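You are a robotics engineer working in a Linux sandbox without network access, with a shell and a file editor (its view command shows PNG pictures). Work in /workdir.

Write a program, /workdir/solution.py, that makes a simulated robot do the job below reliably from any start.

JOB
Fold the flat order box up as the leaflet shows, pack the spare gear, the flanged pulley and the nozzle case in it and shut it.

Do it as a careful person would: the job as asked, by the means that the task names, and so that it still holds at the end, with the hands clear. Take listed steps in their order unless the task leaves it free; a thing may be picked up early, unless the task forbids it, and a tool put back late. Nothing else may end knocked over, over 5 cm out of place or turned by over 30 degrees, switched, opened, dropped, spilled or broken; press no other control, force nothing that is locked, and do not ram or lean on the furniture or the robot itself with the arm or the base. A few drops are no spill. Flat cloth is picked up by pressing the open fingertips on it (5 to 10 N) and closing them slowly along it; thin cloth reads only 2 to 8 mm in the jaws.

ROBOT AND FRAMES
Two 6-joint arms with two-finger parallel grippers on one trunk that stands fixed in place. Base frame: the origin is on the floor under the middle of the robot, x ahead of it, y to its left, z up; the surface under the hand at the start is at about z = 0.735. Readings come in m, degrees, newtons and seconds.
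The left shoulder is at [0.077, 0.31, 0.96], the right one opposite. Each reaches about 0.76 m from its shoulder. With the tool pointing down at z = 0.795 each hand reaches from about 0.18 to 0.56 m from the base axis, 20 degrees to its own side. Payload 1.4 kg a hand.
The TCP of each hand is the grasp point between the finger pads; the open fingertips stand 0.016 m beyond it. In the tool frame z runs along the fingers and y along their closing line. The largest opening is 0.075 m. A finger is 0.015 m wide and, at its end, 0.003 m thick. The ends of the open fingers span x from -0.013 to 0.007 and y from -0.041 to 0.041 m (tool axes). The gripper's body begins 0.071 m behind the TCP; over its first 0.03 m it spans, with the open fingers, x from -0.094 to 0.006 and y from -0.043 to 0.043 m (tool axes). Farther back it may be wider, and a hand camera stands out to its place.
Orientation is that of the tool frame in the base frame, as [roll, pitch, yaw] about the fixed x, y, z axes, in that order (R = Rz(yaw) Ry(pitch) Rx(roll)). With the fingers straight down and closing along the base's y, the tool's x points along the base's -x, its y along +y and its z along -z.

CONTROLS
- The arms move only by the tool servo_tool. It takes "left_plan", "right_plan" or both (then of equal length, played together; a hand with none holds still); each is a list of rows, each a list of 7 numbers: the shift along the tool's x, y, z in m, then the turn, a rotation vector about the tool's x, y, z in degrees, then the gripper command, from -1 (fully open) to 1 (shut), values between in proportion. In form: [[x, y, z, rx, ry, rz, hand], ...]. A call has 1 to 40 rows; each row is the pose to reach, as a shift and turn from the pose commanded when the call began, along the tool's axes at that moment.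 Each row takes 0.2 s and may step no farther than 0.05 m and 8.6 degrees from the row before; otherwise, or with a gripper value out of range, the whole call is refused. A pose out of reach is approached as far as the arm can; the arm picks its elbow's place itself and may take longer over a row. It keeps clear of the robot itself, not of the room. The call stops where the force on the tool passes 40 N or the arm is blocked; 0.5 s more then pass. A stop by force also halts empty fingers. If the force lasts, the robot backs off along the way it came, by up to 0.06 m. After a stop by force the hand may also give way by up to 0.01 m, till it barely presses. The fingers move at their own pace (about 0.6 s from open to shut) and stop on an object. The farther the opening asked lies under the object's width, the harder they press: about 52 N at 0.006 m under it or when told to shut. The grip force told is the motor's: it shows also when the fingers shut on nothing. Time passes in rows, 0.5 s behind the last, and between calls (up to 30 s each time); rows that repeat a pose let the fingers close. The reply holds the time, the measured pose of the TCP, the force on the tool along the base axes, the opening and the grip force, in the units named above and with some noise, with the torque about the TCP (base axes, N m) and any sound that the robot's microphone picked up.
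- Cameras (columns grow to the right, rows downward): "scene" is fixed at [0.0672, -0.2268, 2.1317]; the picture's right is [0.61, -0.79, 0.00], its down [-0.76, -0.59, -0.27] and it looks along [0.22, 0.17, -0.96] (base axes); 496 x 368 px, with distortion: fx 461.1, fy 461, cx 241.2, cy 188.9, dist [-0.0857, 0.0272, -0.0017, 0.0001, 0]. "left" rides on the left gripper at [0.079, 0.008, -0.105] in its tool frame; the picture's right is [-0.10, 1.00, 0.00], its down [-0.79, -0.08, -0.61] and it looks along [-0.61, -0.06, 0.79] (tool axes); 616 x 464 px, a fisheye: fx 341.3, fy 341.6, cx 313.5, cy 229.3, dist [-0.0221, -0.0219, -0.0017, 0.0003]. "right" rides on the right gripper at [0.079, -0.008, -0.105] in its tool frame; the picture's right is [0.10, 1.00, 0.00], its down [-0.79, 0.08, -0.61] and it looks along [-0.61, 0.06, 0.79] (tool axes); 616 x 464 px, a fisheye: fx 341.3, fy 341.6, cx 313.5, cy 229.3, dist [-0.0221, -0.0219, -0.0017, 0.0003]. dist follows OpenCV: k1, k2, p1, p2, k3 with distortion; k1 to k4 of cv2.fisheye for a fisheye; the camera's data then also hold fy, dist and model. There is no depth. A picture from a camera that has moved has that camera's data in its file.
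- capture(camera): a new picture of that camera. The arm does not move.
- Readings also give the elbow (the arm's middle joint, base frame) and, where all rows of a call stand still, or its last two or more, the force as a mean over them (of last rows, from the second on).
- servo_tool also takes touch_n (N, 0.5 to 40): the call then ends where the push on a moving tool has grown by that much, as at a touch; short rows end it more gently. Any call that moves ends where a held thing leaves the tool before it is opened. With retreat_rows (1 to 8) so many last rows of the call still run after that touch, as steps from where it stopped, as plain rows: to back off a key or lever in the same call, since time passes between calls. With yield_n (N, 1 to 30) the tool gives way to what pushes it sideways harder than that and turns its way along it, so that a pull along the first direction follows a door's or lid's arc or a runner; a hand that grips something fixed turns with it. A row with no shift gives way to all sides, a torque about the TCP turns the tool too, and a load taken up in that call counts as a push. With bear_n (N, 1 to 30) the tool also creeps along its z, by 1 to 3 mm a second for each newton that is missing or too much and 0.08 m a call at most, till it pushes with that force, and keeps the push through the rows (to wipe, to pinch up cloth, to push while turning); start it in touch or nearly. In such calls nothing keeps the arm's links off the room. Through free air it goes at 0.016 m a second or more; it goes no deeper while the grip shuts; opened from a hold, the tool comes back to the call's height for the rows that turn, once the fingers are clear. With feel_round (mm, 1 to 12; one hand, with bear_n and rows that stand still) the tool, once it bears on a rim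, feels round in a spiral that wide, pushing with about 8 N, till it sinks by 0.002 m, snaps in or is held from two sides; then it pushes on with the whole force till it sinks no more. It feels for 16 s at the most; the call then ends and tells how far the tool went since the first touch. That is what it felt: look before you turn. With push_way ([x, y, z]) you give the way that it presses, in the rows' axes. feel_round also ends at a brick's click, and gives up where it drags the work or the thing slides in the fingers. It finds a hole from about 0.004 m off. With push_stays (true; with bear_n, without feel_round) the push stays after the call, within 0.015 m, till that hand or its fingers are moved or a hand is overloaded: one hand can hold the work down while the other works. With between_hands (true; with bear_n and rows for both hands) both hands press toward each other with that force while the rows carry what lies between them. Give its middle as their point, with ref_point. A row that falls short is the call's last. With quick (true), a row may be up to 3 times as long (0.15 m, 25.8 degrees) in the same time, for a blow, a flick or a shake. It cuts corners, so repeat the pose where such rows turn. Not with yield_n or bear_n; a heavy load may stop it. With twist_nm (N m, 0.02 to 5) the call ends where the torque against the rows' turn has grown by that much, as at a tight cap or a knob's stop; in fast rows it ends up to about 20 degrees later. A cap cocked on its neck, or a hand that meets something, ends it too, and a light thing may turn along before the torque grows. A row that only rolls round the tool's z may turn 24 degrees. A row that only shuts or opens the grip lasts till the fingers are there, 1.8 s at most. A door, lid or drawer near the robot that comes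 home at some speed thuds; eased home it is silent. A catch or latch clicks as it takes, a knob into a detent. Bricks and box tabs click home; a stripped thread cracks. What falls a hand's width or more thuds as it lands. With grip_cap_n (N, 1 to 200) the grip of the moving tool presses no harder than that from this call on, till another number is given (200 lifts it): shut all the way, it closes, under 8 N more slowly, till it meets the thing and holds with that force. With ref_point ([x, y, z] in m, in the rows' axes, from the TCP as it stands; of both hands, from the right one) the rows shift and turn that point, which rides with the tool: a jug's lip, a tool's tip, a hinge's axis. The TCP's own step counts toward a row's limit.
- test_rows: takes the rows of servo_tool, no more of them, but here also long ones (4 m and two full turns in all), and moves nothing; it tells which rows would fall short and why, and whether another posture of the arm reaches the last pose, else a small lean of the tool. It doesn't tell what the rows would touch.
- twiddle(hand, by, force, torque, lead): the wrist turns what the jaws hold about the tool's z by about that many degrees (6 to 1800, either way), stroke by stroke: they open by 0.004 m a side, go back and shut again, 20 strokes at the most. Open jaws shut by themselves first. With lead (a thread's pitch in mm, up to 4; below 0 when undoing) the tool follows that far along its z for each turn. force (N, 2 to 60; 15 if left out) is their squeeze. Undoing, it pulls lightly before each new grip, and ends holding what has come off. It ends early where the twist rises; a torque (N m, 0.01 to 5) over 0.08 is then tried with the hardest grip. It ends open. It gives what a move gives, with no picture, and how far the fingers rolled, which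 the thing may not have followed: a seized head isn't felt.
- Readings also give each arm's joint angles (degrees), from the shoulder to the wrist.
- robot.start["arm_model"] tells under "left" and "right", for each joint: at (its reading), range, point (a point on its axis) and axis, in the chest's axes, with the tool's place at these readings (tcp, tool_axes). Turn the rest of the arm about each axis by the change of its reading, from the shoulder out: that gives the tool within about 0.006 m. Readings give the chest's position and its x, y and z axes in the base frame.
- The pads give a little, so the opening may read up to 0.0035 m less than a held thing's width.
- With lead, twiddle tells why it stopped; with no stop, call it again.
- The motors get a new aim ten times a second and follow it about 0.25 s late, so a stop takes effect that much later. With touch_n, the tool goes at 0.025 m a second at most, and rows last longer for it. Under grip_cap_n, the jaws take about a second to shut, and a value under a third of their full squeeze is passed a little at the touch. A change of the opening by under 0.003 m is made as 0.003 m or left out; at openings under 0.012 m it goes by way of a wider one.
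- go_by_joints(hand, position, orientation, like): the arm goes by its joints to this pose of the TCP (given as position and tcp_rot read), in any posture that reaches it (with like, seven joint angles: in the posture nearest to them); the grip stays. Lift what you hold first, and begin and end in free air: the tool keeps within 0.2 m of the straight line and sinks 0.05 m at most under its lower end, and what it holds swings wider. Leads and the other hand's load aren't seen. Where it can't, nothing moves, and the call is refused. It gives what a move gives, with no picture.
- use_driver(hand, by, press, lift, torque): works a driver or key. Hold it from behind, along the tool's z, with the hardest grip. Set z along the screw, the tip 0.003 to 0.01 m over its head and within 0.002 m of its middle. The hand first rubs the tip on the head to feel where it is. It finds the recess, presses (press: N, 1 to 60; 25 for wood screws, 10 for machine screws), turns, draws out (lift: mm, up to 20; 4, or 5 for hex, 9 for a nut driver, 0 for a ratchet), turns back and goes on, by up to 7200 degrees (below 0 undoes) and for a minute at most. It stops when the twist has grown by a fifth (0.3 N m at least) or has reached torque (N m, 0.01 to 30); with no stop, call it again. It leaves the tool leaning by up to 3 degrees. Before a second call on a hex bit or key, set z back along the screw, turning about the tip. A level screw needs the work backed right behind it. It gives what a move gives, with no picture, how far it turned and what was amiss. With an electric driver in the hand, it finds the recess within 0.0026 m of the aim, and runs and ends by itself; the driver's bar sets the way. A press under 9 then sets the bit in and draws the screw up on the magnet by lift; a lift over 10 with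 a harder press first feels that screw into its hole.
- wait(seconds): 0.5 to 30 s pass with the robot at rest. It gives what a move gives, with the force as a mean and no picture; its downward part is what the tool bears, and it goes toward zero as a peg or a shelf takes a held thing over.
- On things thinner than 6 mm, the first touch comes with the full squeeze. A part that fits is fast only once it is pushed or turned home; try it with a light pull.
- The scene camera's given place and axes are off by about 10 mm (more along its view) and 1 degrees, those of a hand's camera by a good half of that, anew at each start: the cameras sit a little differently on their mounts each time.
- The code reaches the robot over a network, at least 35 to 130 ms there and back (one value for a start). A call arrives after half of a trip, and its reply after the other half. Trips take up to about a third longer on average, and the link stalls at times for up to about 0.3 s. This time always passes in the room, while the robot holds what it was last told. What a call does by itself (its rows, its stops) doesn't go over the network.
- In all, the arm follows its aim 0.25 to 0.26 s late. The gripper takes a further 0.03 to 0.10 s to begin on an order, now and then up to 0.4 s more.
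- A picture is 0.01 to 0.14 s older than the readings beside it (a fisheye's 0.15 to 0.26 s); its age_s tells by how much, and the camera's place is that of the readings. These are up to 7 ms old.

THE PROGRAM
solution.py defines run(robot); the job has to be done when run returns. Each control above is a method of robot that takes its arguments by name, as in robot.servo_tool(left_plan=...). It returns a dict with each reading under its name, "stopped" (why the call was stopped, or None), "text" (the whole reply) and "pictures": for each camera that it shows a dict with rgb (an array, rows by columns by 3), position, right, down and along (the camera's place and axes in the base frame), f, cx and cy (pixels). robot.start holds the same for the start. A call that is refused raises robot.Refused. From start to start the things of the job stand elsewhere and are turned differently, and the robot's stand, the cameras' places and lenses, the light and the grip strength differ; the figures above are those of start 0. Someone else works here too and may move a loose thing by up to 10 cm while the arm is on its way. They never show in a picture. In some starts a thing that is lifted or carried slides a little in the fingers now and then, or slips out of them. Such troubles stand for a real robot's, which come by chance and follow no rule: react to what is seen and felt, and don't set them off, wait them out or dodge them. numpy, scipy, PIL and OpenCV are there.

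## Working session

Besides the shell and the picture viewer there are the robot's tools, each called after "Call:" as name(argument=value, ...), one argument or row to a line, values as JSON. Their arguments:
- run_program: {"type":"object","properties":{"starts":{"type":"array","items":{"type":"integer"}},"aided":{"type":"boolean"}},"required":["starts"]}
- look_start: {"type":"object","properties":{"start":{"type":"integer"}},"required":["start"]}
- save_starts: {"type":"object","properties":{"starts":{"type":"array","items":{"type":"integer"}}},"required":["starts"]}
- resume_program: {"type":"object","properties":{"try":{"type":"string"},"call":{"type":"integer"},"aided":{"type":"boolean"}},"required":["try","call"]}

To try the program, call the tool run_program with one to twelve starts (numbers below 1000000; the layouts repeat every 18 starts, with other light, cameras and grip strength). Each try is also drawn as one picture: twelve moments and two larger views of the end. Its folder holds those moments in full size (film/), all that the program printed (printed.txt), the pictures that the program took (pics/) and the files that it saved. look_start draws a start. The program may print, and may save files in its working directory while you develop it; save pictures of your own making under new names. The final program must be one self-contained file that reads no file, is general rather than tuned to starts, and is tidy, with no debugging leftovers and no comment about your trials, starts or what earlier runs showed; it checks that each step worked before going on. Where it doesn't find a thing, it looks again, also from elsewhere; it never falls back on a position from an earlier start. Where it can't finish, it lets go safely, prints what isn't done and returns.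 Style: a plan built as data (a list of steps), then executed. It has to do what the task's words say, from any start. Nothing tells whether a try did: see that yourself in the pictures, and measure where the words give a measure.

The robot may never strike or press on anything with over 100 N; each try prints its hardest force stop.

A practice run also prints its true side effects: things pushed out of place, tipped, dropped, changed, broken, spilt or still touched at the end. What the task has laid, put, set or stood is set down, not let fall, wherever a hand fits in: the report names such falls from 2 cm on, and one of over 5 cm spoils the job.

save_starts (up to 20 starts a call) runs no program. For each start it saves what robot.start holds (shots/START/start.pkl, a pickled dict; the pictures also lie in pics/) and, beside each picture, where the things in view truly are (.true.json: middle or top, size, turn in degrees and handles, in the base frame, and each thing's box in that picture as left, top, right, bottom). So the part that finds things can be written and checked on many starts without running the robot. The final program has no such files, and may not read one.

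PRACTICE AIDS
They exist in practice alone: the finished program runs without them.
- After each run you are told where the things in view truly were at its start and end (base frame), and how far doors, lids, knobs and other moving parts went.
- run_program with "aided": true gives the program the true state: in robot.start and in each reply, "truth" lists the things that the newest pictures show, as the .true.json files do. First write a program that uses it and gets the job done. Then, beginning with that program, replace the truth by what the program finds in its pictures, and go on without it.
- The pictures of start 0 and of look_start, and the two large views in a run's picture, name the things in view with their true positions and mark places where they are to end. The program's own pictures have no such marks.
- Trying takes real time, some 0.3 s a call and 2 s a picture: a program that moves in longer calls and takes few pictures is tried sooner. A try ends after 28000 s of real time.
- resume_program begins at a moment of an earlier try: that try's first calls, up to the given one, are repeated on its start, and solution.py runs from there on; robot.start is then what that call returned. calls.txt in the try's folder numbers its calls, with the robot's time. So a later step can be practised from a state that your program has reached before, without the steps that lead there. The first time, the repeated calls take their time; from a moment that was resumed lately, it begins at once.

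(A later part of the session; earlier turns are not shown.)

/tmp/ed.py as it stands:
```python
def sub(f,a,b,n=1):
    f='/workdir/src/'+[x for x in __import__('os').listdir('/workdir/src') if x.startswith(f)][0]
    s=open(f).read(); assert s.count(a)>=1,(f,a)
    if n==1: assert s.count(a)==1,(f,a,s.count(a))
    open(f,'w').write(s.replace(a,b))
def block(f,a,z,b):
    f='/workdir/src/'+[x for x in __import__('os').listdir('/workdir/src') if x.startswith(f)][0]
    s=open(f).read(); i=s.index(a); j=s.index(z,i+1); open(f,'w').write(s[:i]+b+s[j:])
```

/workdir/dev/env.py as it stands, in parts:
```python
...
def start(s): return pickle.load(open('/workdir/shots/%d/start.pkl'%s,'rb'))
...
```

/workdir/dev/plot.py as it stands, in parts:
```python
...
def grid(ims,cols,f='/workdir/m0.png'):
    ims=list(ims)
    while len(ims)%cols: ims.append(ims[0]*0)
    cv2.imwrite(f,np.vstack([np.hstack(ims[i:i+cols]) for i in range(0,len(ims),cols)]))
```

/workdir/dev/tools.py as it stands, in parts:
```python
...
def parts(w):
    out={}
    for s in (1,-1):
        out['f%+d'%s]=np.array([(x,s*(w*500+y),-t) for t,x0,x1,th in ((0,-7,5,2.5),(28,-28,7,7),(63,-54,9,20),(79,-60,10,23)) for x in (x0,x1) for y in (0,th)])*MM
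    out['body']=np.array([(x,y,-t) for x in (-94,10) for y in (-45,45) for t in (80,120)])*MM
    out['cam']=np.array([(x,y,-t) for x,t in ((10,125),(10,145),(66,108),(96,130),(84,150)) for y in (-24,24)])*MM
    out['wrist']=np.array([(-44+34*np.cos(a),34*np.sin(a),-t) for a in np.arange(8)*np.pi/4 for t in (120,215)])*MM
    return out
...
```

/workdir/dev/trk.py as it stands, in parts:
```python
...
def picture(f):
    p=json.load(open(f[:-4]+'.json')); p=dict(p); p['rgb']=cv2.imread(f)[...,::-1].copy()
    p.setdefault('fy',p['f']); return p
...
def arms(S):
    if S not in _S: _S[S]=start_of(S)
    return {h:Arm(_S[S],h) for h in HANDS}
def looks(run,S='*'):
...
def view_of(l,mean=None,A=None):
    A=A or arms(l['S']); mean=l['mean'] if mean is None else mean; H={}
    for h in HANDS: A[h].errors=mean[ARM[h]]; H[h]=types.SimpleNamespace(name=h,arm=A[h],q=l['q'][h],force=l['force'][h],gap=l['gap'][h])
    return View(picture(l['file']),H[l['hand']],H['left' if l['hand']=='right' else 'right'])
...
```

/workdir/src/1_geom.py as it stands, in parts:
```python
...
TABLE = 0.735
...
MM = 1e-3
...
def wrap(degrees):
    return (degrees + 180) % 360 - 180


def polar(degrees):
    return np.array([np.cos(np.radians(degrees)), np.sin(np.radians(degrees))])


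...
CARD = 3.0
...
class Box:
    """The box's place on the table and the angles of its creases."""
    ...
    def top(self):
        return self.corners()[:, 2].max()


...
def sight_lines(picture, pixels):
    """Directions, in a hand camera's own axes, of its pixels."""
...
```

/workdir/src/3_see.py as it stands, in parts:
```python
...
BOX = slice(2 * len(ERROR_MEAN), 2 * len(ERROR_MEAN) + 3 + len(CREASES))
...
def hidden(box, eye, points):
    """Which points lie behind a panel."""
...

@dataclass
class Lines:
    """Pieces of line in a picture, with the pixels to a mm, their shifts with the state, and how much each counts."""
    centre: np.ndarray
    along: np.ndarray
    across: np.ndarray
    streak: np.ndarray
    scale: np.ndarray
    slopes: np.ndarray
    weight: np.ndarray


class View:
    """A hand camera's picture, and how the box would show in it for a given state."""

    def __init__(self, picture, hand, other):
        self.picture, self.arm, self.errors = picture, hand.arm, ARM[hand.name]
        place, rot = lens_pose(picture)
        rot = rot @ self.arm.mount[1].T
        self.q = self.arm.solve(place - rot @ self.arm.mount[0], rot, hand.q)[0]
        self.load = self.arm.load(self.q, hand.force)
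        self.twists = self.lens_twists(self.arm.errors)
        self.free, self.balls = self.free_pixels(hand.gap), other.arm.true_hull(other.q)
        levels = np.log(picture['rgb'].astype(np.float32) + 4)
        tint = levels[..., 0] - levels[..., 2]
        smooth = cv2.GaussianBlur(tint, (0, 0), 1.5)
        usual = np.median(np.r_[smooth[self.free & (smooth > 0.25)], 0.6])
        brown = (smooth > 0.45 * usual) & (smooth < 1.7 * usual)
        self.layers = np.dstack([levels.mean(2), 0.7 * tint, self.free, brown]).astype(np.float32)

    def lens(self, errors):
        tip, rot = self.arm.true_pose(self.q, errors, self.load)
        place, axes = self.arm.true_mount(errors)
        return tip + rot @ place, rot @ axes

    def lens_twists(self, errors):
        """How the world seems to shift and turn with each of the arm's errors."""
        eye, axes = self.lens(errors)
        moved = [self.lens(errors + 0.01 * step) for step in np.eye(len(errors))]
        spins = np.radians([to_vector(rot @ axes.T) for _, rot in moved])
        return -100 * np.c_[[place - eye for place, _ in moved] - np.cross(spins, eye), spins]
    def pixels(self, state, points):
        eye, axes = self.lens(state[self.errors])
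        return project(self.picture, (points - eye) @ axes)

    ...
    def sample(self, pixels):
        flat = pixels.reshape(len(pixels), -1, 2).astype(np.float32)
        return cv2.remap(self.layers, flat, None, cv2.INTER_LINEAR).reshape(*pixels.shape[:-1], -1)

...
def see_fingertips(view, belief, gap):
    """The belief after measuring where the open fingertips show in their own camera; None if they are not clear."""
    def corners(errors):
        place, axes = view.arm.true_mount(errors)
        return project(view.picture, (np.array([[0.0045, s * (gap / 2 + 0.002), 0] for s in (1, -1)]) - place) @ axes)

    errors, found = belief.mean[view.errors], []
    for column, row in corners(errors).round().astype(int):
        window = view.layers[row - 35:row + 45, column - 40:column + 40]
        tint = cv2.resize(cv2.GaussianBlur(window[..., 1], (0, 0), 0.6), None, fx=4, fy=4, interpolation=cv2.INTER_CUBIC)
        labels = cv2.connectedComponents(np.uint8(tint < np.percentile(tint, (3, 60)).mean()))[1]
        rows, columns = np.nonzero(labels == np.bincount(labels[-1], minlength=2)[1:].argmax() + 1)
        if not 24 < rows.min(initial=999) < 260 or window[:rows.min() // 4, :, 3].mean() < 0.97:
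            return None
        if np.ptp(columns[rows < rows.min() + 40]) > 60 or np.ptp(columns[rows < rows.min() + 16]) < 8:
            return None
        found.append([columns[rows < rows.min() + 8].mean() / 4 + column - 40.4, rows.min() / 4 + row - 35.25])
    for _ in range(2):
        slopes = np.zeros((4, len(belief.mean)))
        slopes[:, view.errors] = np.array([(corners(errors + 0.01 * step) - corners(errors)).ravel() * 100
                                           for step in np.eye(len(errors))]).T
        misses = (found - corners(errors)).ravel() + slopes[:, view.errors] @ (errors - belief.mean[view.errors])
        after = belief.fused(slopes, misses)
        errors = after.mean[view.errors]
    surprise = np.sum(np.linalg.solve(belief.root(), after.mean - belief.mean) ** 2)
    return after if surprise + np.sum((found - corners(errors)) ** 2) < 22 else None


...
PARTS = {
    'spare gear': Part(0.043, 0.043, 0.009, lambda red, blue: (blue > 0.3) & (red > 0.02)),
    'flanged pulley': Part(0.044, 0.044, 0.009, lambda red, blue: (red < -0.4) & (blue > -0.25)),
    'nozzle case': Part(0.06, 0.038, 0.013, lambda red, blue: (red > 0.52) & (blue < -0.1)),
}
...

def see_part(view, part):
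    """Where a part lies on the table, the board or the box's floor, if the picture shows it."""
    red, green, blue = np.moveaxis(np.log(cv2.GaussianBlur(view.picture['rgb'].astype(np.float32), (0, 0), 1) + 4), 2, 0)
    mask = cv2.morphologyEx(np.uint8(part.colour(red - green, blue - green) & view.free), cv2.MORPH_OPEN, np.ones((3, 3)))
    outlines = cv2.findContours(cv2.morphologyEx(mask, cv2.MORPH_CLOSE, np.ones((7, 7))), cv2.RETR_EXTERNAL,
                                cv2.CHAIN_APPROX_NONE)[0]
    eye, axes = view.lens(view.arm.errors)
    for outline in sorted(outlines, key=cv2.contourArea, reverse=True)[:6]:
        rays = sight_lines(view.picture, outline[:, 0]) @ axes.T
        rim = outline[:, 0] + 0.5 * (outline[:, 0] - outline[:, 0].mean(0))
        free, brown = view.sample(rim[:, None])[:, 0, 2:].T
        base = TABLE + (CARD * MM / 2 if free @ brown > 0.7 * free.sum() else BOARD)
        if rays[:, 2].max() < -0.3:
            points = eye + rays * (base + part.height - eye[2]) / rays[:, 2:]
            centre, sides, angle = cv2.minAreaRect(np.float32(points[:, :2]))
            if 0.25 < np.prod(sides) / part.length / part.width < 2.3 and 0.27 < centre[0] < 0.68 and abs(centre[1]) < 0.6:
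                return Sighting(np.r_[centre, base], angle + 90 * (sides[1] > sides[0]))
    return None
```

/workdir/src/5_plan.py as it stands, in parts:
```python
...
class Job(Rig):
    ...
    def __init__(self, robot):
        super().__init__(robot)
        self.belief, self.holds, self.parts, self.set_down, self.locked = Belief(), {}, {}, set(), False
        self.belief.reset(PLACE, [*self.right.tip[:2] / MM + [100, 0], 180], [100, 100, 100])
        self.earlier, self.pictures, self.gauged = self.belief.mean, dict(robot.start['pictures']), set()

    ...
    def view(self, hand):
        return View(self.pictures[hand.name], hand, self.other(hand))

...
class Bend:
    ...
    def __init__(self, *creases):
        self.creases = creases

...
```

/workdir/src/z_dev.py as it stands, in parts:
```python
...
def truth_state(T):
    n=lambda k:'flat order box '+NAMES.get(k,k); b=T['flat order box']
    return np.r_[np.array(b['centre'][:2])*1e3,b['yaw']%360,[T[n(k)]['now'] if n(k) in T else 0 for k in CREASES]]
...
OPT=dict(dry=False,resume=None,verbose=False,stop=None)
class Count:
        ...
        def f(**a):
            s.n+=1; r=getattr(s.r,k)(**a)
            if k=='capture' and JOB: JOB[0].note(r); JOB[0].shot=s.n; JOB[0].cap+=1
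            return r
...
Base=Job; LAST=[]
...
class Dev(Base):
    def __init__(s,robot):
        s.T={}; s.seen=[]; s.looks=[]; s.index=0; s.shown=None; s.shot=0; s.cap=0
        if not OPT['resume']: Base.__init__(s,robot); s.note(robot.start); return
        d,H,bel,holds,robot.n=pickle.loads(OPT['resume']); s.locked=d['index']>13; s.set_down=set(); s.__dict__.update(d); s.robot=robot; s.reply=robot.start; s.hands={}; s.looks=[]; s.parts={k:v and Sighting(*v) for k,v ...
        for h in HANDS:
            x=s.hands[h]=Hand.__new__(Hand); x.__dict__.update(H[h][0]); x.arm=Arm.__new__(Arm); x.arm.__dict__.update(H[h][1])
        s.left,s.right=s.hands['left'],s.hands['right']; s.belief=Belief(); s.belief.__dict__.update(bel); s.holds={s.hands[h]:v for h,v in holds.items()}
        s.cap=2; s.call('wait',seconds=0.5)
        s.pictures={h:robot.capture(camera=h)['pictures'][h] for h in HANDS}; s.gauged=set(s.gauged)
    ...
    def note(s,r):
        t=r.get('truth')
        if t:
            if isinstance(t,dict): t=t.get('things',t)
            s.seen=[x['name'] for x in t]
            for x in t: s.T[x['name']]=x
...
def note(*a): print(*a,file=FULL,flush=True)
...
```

View /workdir/m0.png

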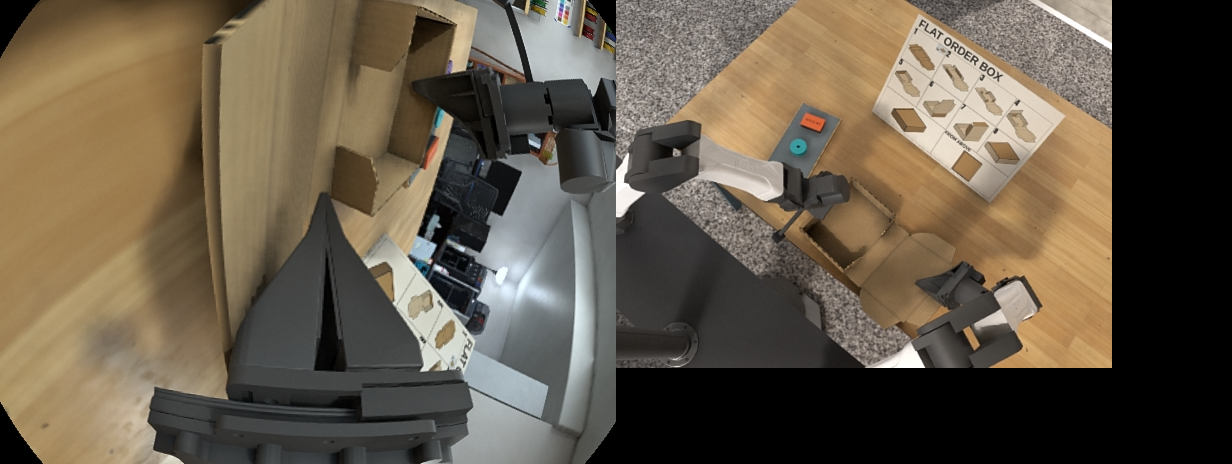

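Call:
save_starts(
  starts=[44,46,48],
)

```text
shots/44: start.pkl, pics/000_scene.true.json, pics/000_right.true.json, pics/000_left.true.json
shots/46: start.pkl, pics/000_scene.true.json, pics/000_right.true.json, pics/000_left.true.json
shots/48: start.pkl, pics/000_scene.true.json, pics/000_right.true.json, pics/000_left.true.json
```

```bash
cd /workdir && cat dev/load.py; python3 - <<'E'
exec(open('/tmp/ed.py').read())
sub('z',"if not OPT['resume']: Base.__init__(s,robot); s.note(robot.start); return","if not OPT['resume']:\n            Base.__init__(s,robot); s.note(robot.start)\n            if not OPT['dry']: pickle.dump({**robot.start,'pictures':{k:{**v,'rgb':None} for k,v in robot.start['pictures'].items()}},open('start.pkl','wb'))\n            return")
E
```

```text
import glob,pickle,numpy as np
exec(''.join(open(f).read() for f in sorted(glob.glob('/workdir/src/[0-9]_*.py'))))
np.set_printoptions(precision=1,suppress=True,linewidth=200)
def start_of(s): return pickle.load(open('/workdir/shots/%d/start.pkl'%s,'rb'))
def box_at(place,**ang):
    st=dict(zip(CREASES,[0]*14)); st.update({k.replace('_',' '):v for k,v in ang.items()}); return Box([*place,*st.values()])
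TRAY=dict(front=89.5,top=90,inner=89,right_side=89,left_side=89,right_front_ear=90,left_front_ear=90,right_back_ear=84,left_back_ear=84)
```

```bash
cd /workdir && sed -i "s|^def start_of(s).*|def start_of(s): return pickle.load(open((glob.glob('/workdir/shots/%d/start.pkl'%s)+glob.glob('/workdir/runs/*_start%d/start.pkl'%s))[0],'rb'))|" dev/load.py && python3 /tmp/g1.py
```

```text
right 3 S 0.1 0.1
right 5 S 0.5 0.5
right 7 B 62 37
right 9 S 0.9 1.3
right 11 S 0.7 1.1
left 14 B 64 37
left 14 B 64 37
left 16 A 0 nan
left 18 B 65 39
left 20 B 63 39
left 22 B 276 174
right 25 S 0.2 0.4<string>:14: RuntimeWarning: Mean of empty slice.
numpy/_core/_methods.py:144: RuntimeWarning: invalid value encountered in divide
  ret = ret.dtype.type(ret / rcount)
```

View /workdir/m0.png

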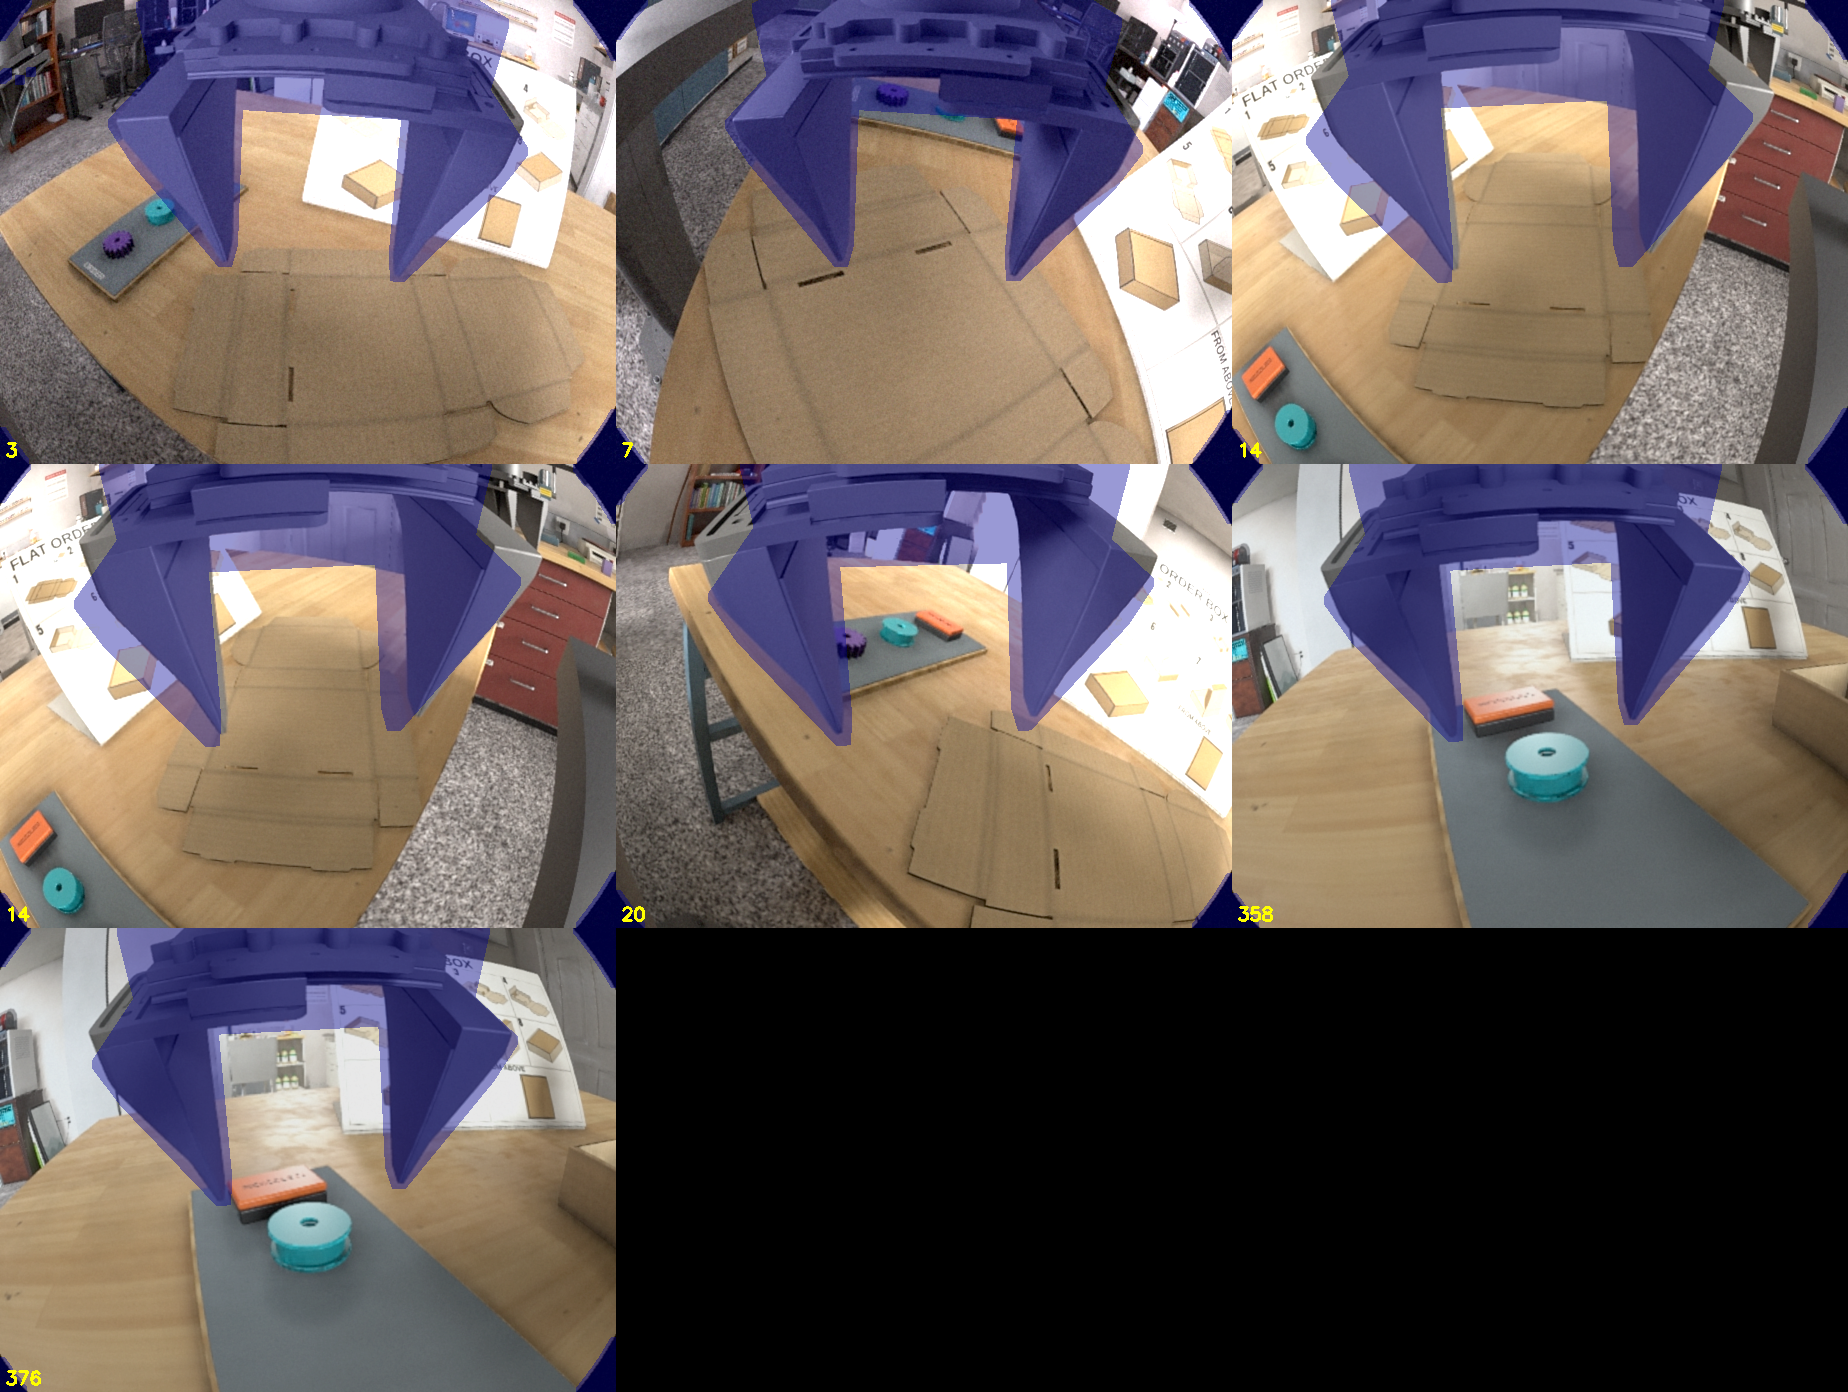

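Call:
save_starts(
  starts=[30,31,32,33,34,35,36,37,38,39,40,41,42,43,45,47],
)

```text
shots/30: start.pkl, pics/000_scene.true.json, pics/000_right.true.json, pics/000_left.true.json
shots/31: start.pkl, pics/000_scene.true.json, pics/000_right.true.json, pics/000_left.true.json
shots/32: start.pkl, pics/000_scene.true.json, pics/000_right.true.json, pics/000_left.true.json
shots/33: start.pkl, pics/000_scene.true.json, pics/000_right.true.json, pics/000_left.true.json
shots/34: start.pkl, pics/000_scene.true.json, pics/000_right.true.json, pics/000_left.true.json
shots/35: start.pkl, pics/000_scene.true.json, pics/000_right.true.json, pics/000_left.true.json
shots/36: start.pkl, pics/000_scene.true.json, pics/000_right.true.json, pics/000_left.true.json
shots/37: start.pkl, pics/000_scene.true.json, pics/000_right.true.json, pics/000_left.true.json
shots/38: start.pkl, pics/000_scene.true.json, pics/000_right.true.json, pics/000_left.true.json
shots/39: start.pkl, pics/000_scene.true.json, pics/000_right.true.json, pics/000_left.true.json
shots/40: start.pkl, pics/000_scene.true.json, pics/000_right.true.json, pics/000_left.true.json
shots/41: start.pkl, pics/000_scene.true.json, pics/000_right.true.json, pics/000_left.true.json
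shots/42: start.pkl, pics/000_scene.true.json, pics/000_right.true.json, pics/000_left.true.json
shots/43: start.pkl, pics/000_scene.true.json, pics/000_right.true.json, pics/000_left.true.json
shots/45: start.pkl, pics/000_scene.true.json, pics/000_right.true.json, pics/000_left.true.json
shots/47: start.pkl, pics/000_scene.true.json, pics/000_right.true.json, pics/000_left.true.json
```

```bash
cd /workdir && cat > dev/parts.py <<'E'
exec(open('/workdir/dev/trk.py').read())
import os
def part_looks():
    out=[]
    for d in sorted(glob.glob('/workdir/runs/09[5-9]*')+glob.glob('/workdir/runs/1[0-9][0-9]*')):
        run,S=d.split('/')[-1].split('_start')
        try: L=looks(int(run),S); arms(int(S))
        except Exception as e: continue
        if len(L)<60: continue
        for l in L:
            if l['step'] in(21,22,23) and l['hand']=='left' and l['gap']['left']>0.07:
                for name in PARTS:
                    if name in l['seen'] and l['T'][name]['tilt']<3: out.append((l,name))
    return out
E
cat > /tmp/p1.py <<'E'
exec(open('/workdir/dev/parts.py').read())
R={}; last=None
for l,name in part_looks():
    if l is not last: v=view_of(l,l['after']); last=l; im=cv2.GaussianBlur(v.picture['rgb'].astype(np.float32),(0,0),1)
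    t=l['T'][name]; off=np.r_[(l['after'][60:62]-truth_state(l['T'])[:2])*1e-3,0]; c=np.r_[t['centre'][:2],t['foot_top_z'][1]]+off
    ring=lambda r,dz=0:v.pixels(l['after'],c+np.c_[polar(np.arange(0,360,20)).T*r,np.full(18,dz)]).round().astype(int)
    a,b=ring(0.0125),ring(0.047,-0.017)
    ok=lambda P:P[(P>0).all(1)&(P<[616,464]).all(1)]
    a,b=ok(a),ok(b); a=a[v.free[a[:,1],a[:,0]]]; b=b[v.free[b[:,1],b[:,0]]]
    if len(a)<18 or len(b)<8 or np.ptp(a[:,0])<14: continue
    eye=v.lens(l['after'][v.errors])[0]
    if hidden(Box(l['after'][BOX]),eye,c[None])[0]: continue
    R.setdefault((name,c[1]<0),[]).append((l['name'],np.median(im[a[:,1],a[:,0]],0),np.median(im[b[:,1],b[:,0]],0)))
pickle.dump(R,open('/tmp/cols.pkl','wb'))
for k,rows in R.items():
    A=np.log(np.array([r[1] for r in rows])+4); B=np.log(np.array([r[2] for r in rows])+4); print(k,len(rows))
    for nm,M in('top',A),('bg',B): print('  ',nm,'r-g',np.percentile(M[:,0]-M[:,1],(0,5,50,95,100)).round(2).tolist(),'b-g',np.percentile(M[:,2]-M[:,1],(0,5,50,95,100)).round(2).tolist())
import matplotlib; matplotlib.use('Agg'); import matplotlib.pyplot as P
P.figure(figsize=(9,8))
for (name,_),rows in R.items():
    A=np.log(np.array([r[1] for r in rows])+4); B=np.log(np.array([r[2] for r in rows])+4)
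    P.plot(A[:,0]-A[:,1],A[:,2]-A[:,1],'.',color=dict(s='purple',f='c',n='orange')[name[0]]); P.plot(B[:,0]-B[:,1],B[:,2]-B[:,1],'k.',ms=2)
P.xlim(-1.5,1.5); P.ylim(-1,1.5); P.grid(); P.savefig('/workdir/m0.png')
E
python3 /tmp/p1.py 2>&1 | cut -c1-200
```

```text
('flanged pulley', np.False_) 30
   top r-g [-1.03, -0.97, -0.73, -0.27, -0.25] b-g [-0.05, -0.05, 0.02, 0.06, 0.07]
   bg r-g [-0.23, -0.16, -0.1, -0.03, 0.0] b-g [-0.08, -0.06, 0.0, 0.05, 0.06]
('spare gear', np.True_) 62
   top r-g [0.3, 0.39, 0.49, 0.56, 0.6] b-g [-0.01, 0.69, 0.8, 0.87, 0.89]
   bg r-g [0.16, 0.17, 0.22, 0.34, 0.36] b-g [-0.61, -0.57, -0.39, -0.21, -0.13]
('flanged pulley', np.True_) 31
   top r-g [-1.51, -1.48, -1.37, -1.24, -1.23] b-g [-0.07, -0.03, 0.01, 0.06, 0.07]
   bg r-g [0.12, 0.19, 0.22, 0.42, 0.49] b-g [-0.48, -0.45, -0.36, -0.31, -0.31]
('nozzle case', np.False_) 41
   top r-g [0.21, 0.26, 0.71, 0.83, 0.86] b-g [-0.88, -0.85, -0.48, -0.09, -0.06]
   bg r-g [-0.24, -0.12, -0.04, 0.03, 0.38] b-g [-0.22, -0.11, -0.01, 0.04, 0.05]
('nozzle case', np.True_) 23
   top r-g [0.78, 0.79, 0.86, 0.92, 0.96] b-g [-1.08, -1.08, -0.9, -0.81, -0.8]
   bg r-g [0.12, 0.21, 0.26, 0.3, 0.33] b-g [-0.55, -0.47, -0.37, -0.32, -0.27]
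('spare gear', np.False_) 15
   top r-g [0.27, 0.3, 0.42, 0.49, 0.51] b-g [0.58, 0.64, 0.73, 0.82, 0.85]
   bg r-g [-0.09, -0.09, -0.05, -0.01, 0.02] b-g [-0.05, -0.04, -0.01, 0.04, 0.05]
Traceback (most recent call last):
  File "/tmp/p1.py", line 18, in <module>
    import matplotlib; matplotlib.use('Agg'); import matplotlib.pyplot as P
    ^^^^^^^^^^^^^^^^^
ModuleNotFoundError: No module named 'matplotlib'
```

```bash
cd /workdir && cp src/3_see.py /tmp/3_old.py && python3 - <<'E'
s=open('/workdir/src/3_see.py').read()
i=s.index('@dataclass\nclass Part:')
s=s[:i]+'''@dataclass
class Part:
    """A part's sides and area, the heights between which it is coloured, and a gauge that is over 1 for its colour."""
    length: float
    width: float
    area: float
    heights: tuple
    colour: object


@dataclass
class Sighting:
    """The point under the middle of a part, and the heading of its longer side."""
    foot: np.ndarray
    yaw: float


PARTS = {
    'spare gear': Part(0.043, 0.043, 14.5e-4, (0, 0.016), lambda red, blue: (red > 1.02) * (blue - 1) / 0.4),
    'flanged pulley': Part(0.044, 0.044, 15.2e-4, (0, 0.017), lambda red, blue: (blue > 0.78) * (1 - red) / 0.33),
    'nozzle case': Part(0.06, 0.038, 22.5e-4, (0.009, 0.017),
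                        lambda red, blue: (blue < 1.02) * (red - 1 - 1.3 * (1 - blue)) / 0.3),
}
BOARD = 0.011


def outlines(strength):
    """Rims of patches that hold a strong colour, drawn at several levels, as glare may pale a part's top."""
    for level in 1, 0.7, 0.5, 0.35:
        mask = cv2.morphologyEx(np.uint8(strength > level), cv2.MORPH_OPEN, np.ones((3, 3)))
        mask = cv2.morphologyEx(mask, cv2.MORPH_CLOSE, np.ones((7, 7)))
        for rim in cv2.findContours(mask, cv2.RETR_EXTERNAL, cv2.CHAIN_APPROX_NONE)[0]:
            inside = cv2.fillPoly(np.zeros_like(mask), [rim], 1) > 0 if len(rim) > 24 else None
            if inside is not None and np.mean(strength[inside] > 1) > 0.15:
                yield rim[:, 0]


def see_part(view, part):
    """Where a part lies on the table, the board or the box's floor, if the picture shows it."""
    red, green, blue = np.moveaxis(cv2.GaussianBlur(view.picture['rgb'].astype(np.float32), (0, 0), 1) + 4, 2, 0)
    (eye, axes), found = view.lens(view.arm.errors), [(1.2, None)]
    for rim in outlines(part.colour(red / green, blue / green) * view.free):
        rays = sight_lines(view.picture, rim) @ axes.T
        free, brown = view.sample((rim + 0.5 * (rim - rim.mean(0)))[:, None])[:, 0, 2:].T
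        base = TABLE + (CARD * MM / 2 if free @ brown > 0.7 * free.sum() else BOARD)
        if rays[:, 2].max() < -0.3:
            slant = rays[:, :2] / -rays[:, 2:]
            points = np.float32(eye[:2] + slant * (eye[2] - base - np.mean(part.heights)))
            centre, sides, angle = cv2.minAreaRect(points)
            area = part.area + np.ptp(part.heights) * np.linalg.norm(slant.mean(0)) * np.sqrt(part.length * part.width)
            ratio = (cv2.contourArea(cv2.convexHull(points)) + 1e-9) / area
            if 0.27 < centre[0] < 0.68 and abs(centre[1]) < 0.6:
                found.append((max(-np.log(ratio), 1.5 * np.log(ratio)),
                              Sighting(np.r_[centre, base], angle + 90 * (sides[1] > sides[0]))))
    return min(found, key=lambda pair: pair[0])[1]
'''
s=s.replace("np.ptp(columns[rows < rows.min() + 40]) > 60","np.ptp(columns[rows < rows.min() + 40]) > 80")
open('/workdir/src/3_see.py','w').write(s)
E
cat > /tmp/p2.py <<'E'
exec(open('/workdir/dev/parts.py').read())
O={}; O.update(globals()); s=open('/tmp/3_old.py').read(); exec(s[s.index('@dataclass\nclass Part:'):],O)
R={}; last=None; t0=time.time()
for l,name in part_looks():
    if l is not last: v=view_of(l,l['after']); last=l
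    t=l['T'][name]; c=np.r_[t['centre'][:2],t['foot_top_z'][1]]; inbox=c[1]<0
    off=np.r_[(l['after'][60:62]-truth_state(l['T'])[:2])*1e-3,0]; c=c+off
    target=name==list(PARTS)[l['step']-21]
    if not target: continue
    row=[l['name']]
    for f,P in(O['see_part'],O['PARTS']),(see_part,PARTS):
        r=f(v,P[name]); row.append((99,0) if r is None else (np.linalg.norm(r.foot[:2]-c[:2])*1e3,abs(wrap(2*(r.yaw-t['yaw'])))/2*(name[0]=='n')))
    R.setdefault((name,bool(inbox)),[]).append(row)
for k,rows in R.items():
    A=np.array([r[1:] for r in rows]); print(k,len(rows),'old',np.percentile(A[:,0,0],(50,80,95,100)),A[:,0,1].max().round(),'new',np.percentile(A[:,1,0],(50,80,95,100)),A[:,1,1].max().round(),[(r[0],round(r[2][0])) for r in rows if r[2][0]>6][:6])
print(time.time()-t0)
E
python3 /tmp/p2.py 2>&1 | cut -c1-260
```

```text
('spare gear', True) 31 old [ 3.2 99.  99.  99. ] 0.0 new [ 4.5 99.  99.  99. ] 0.0 [('95/24/348', 99), ('95/26/318', 99), ('95/28/352', 99), ('99/31/345', 99), ('99/32/375', 99), ('99/33/426', 99)]
('flanged pulley', True) 32 old [ 4.5 99.  99.  99. ] 0.0 new [ 5. 99. 99. 99.] 0.0 [('95/24/365', 99), ('95/26/337', 99), ('95/26/349', 7), ('95/28/368', 99), ('95/28/384', 99), ('99/31/361', 99)]
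('spare gear', False) 15 old [2.  3.3 6.9 8.9] 0.0 new [2.1 4.2 6.2 8.1] 0.0 [('103/38/391', 8)]
('flanged pulley', False) 17 old [ 4.8 11.  13.7 15.3] 0.0 new [3.9 5.3 7.6 7.8] 0.0 [('103/39/406', 7), ('105/40/337', 8), ('107/44/383', 8)]
('nozzle case', False) 16 old [3.3 4.2 6.  9.4] 1.0 new [3.  4.4 6.  9.1] 1.0 [('105/40/358', 9)]
('nozzle case', True) 15 old [3.2 4.  5.7 6.6] 2.0 new [3.5 4.1 5.9 7.1] 4.0 [('107/44/414', 7)]
5.812306642532349
```

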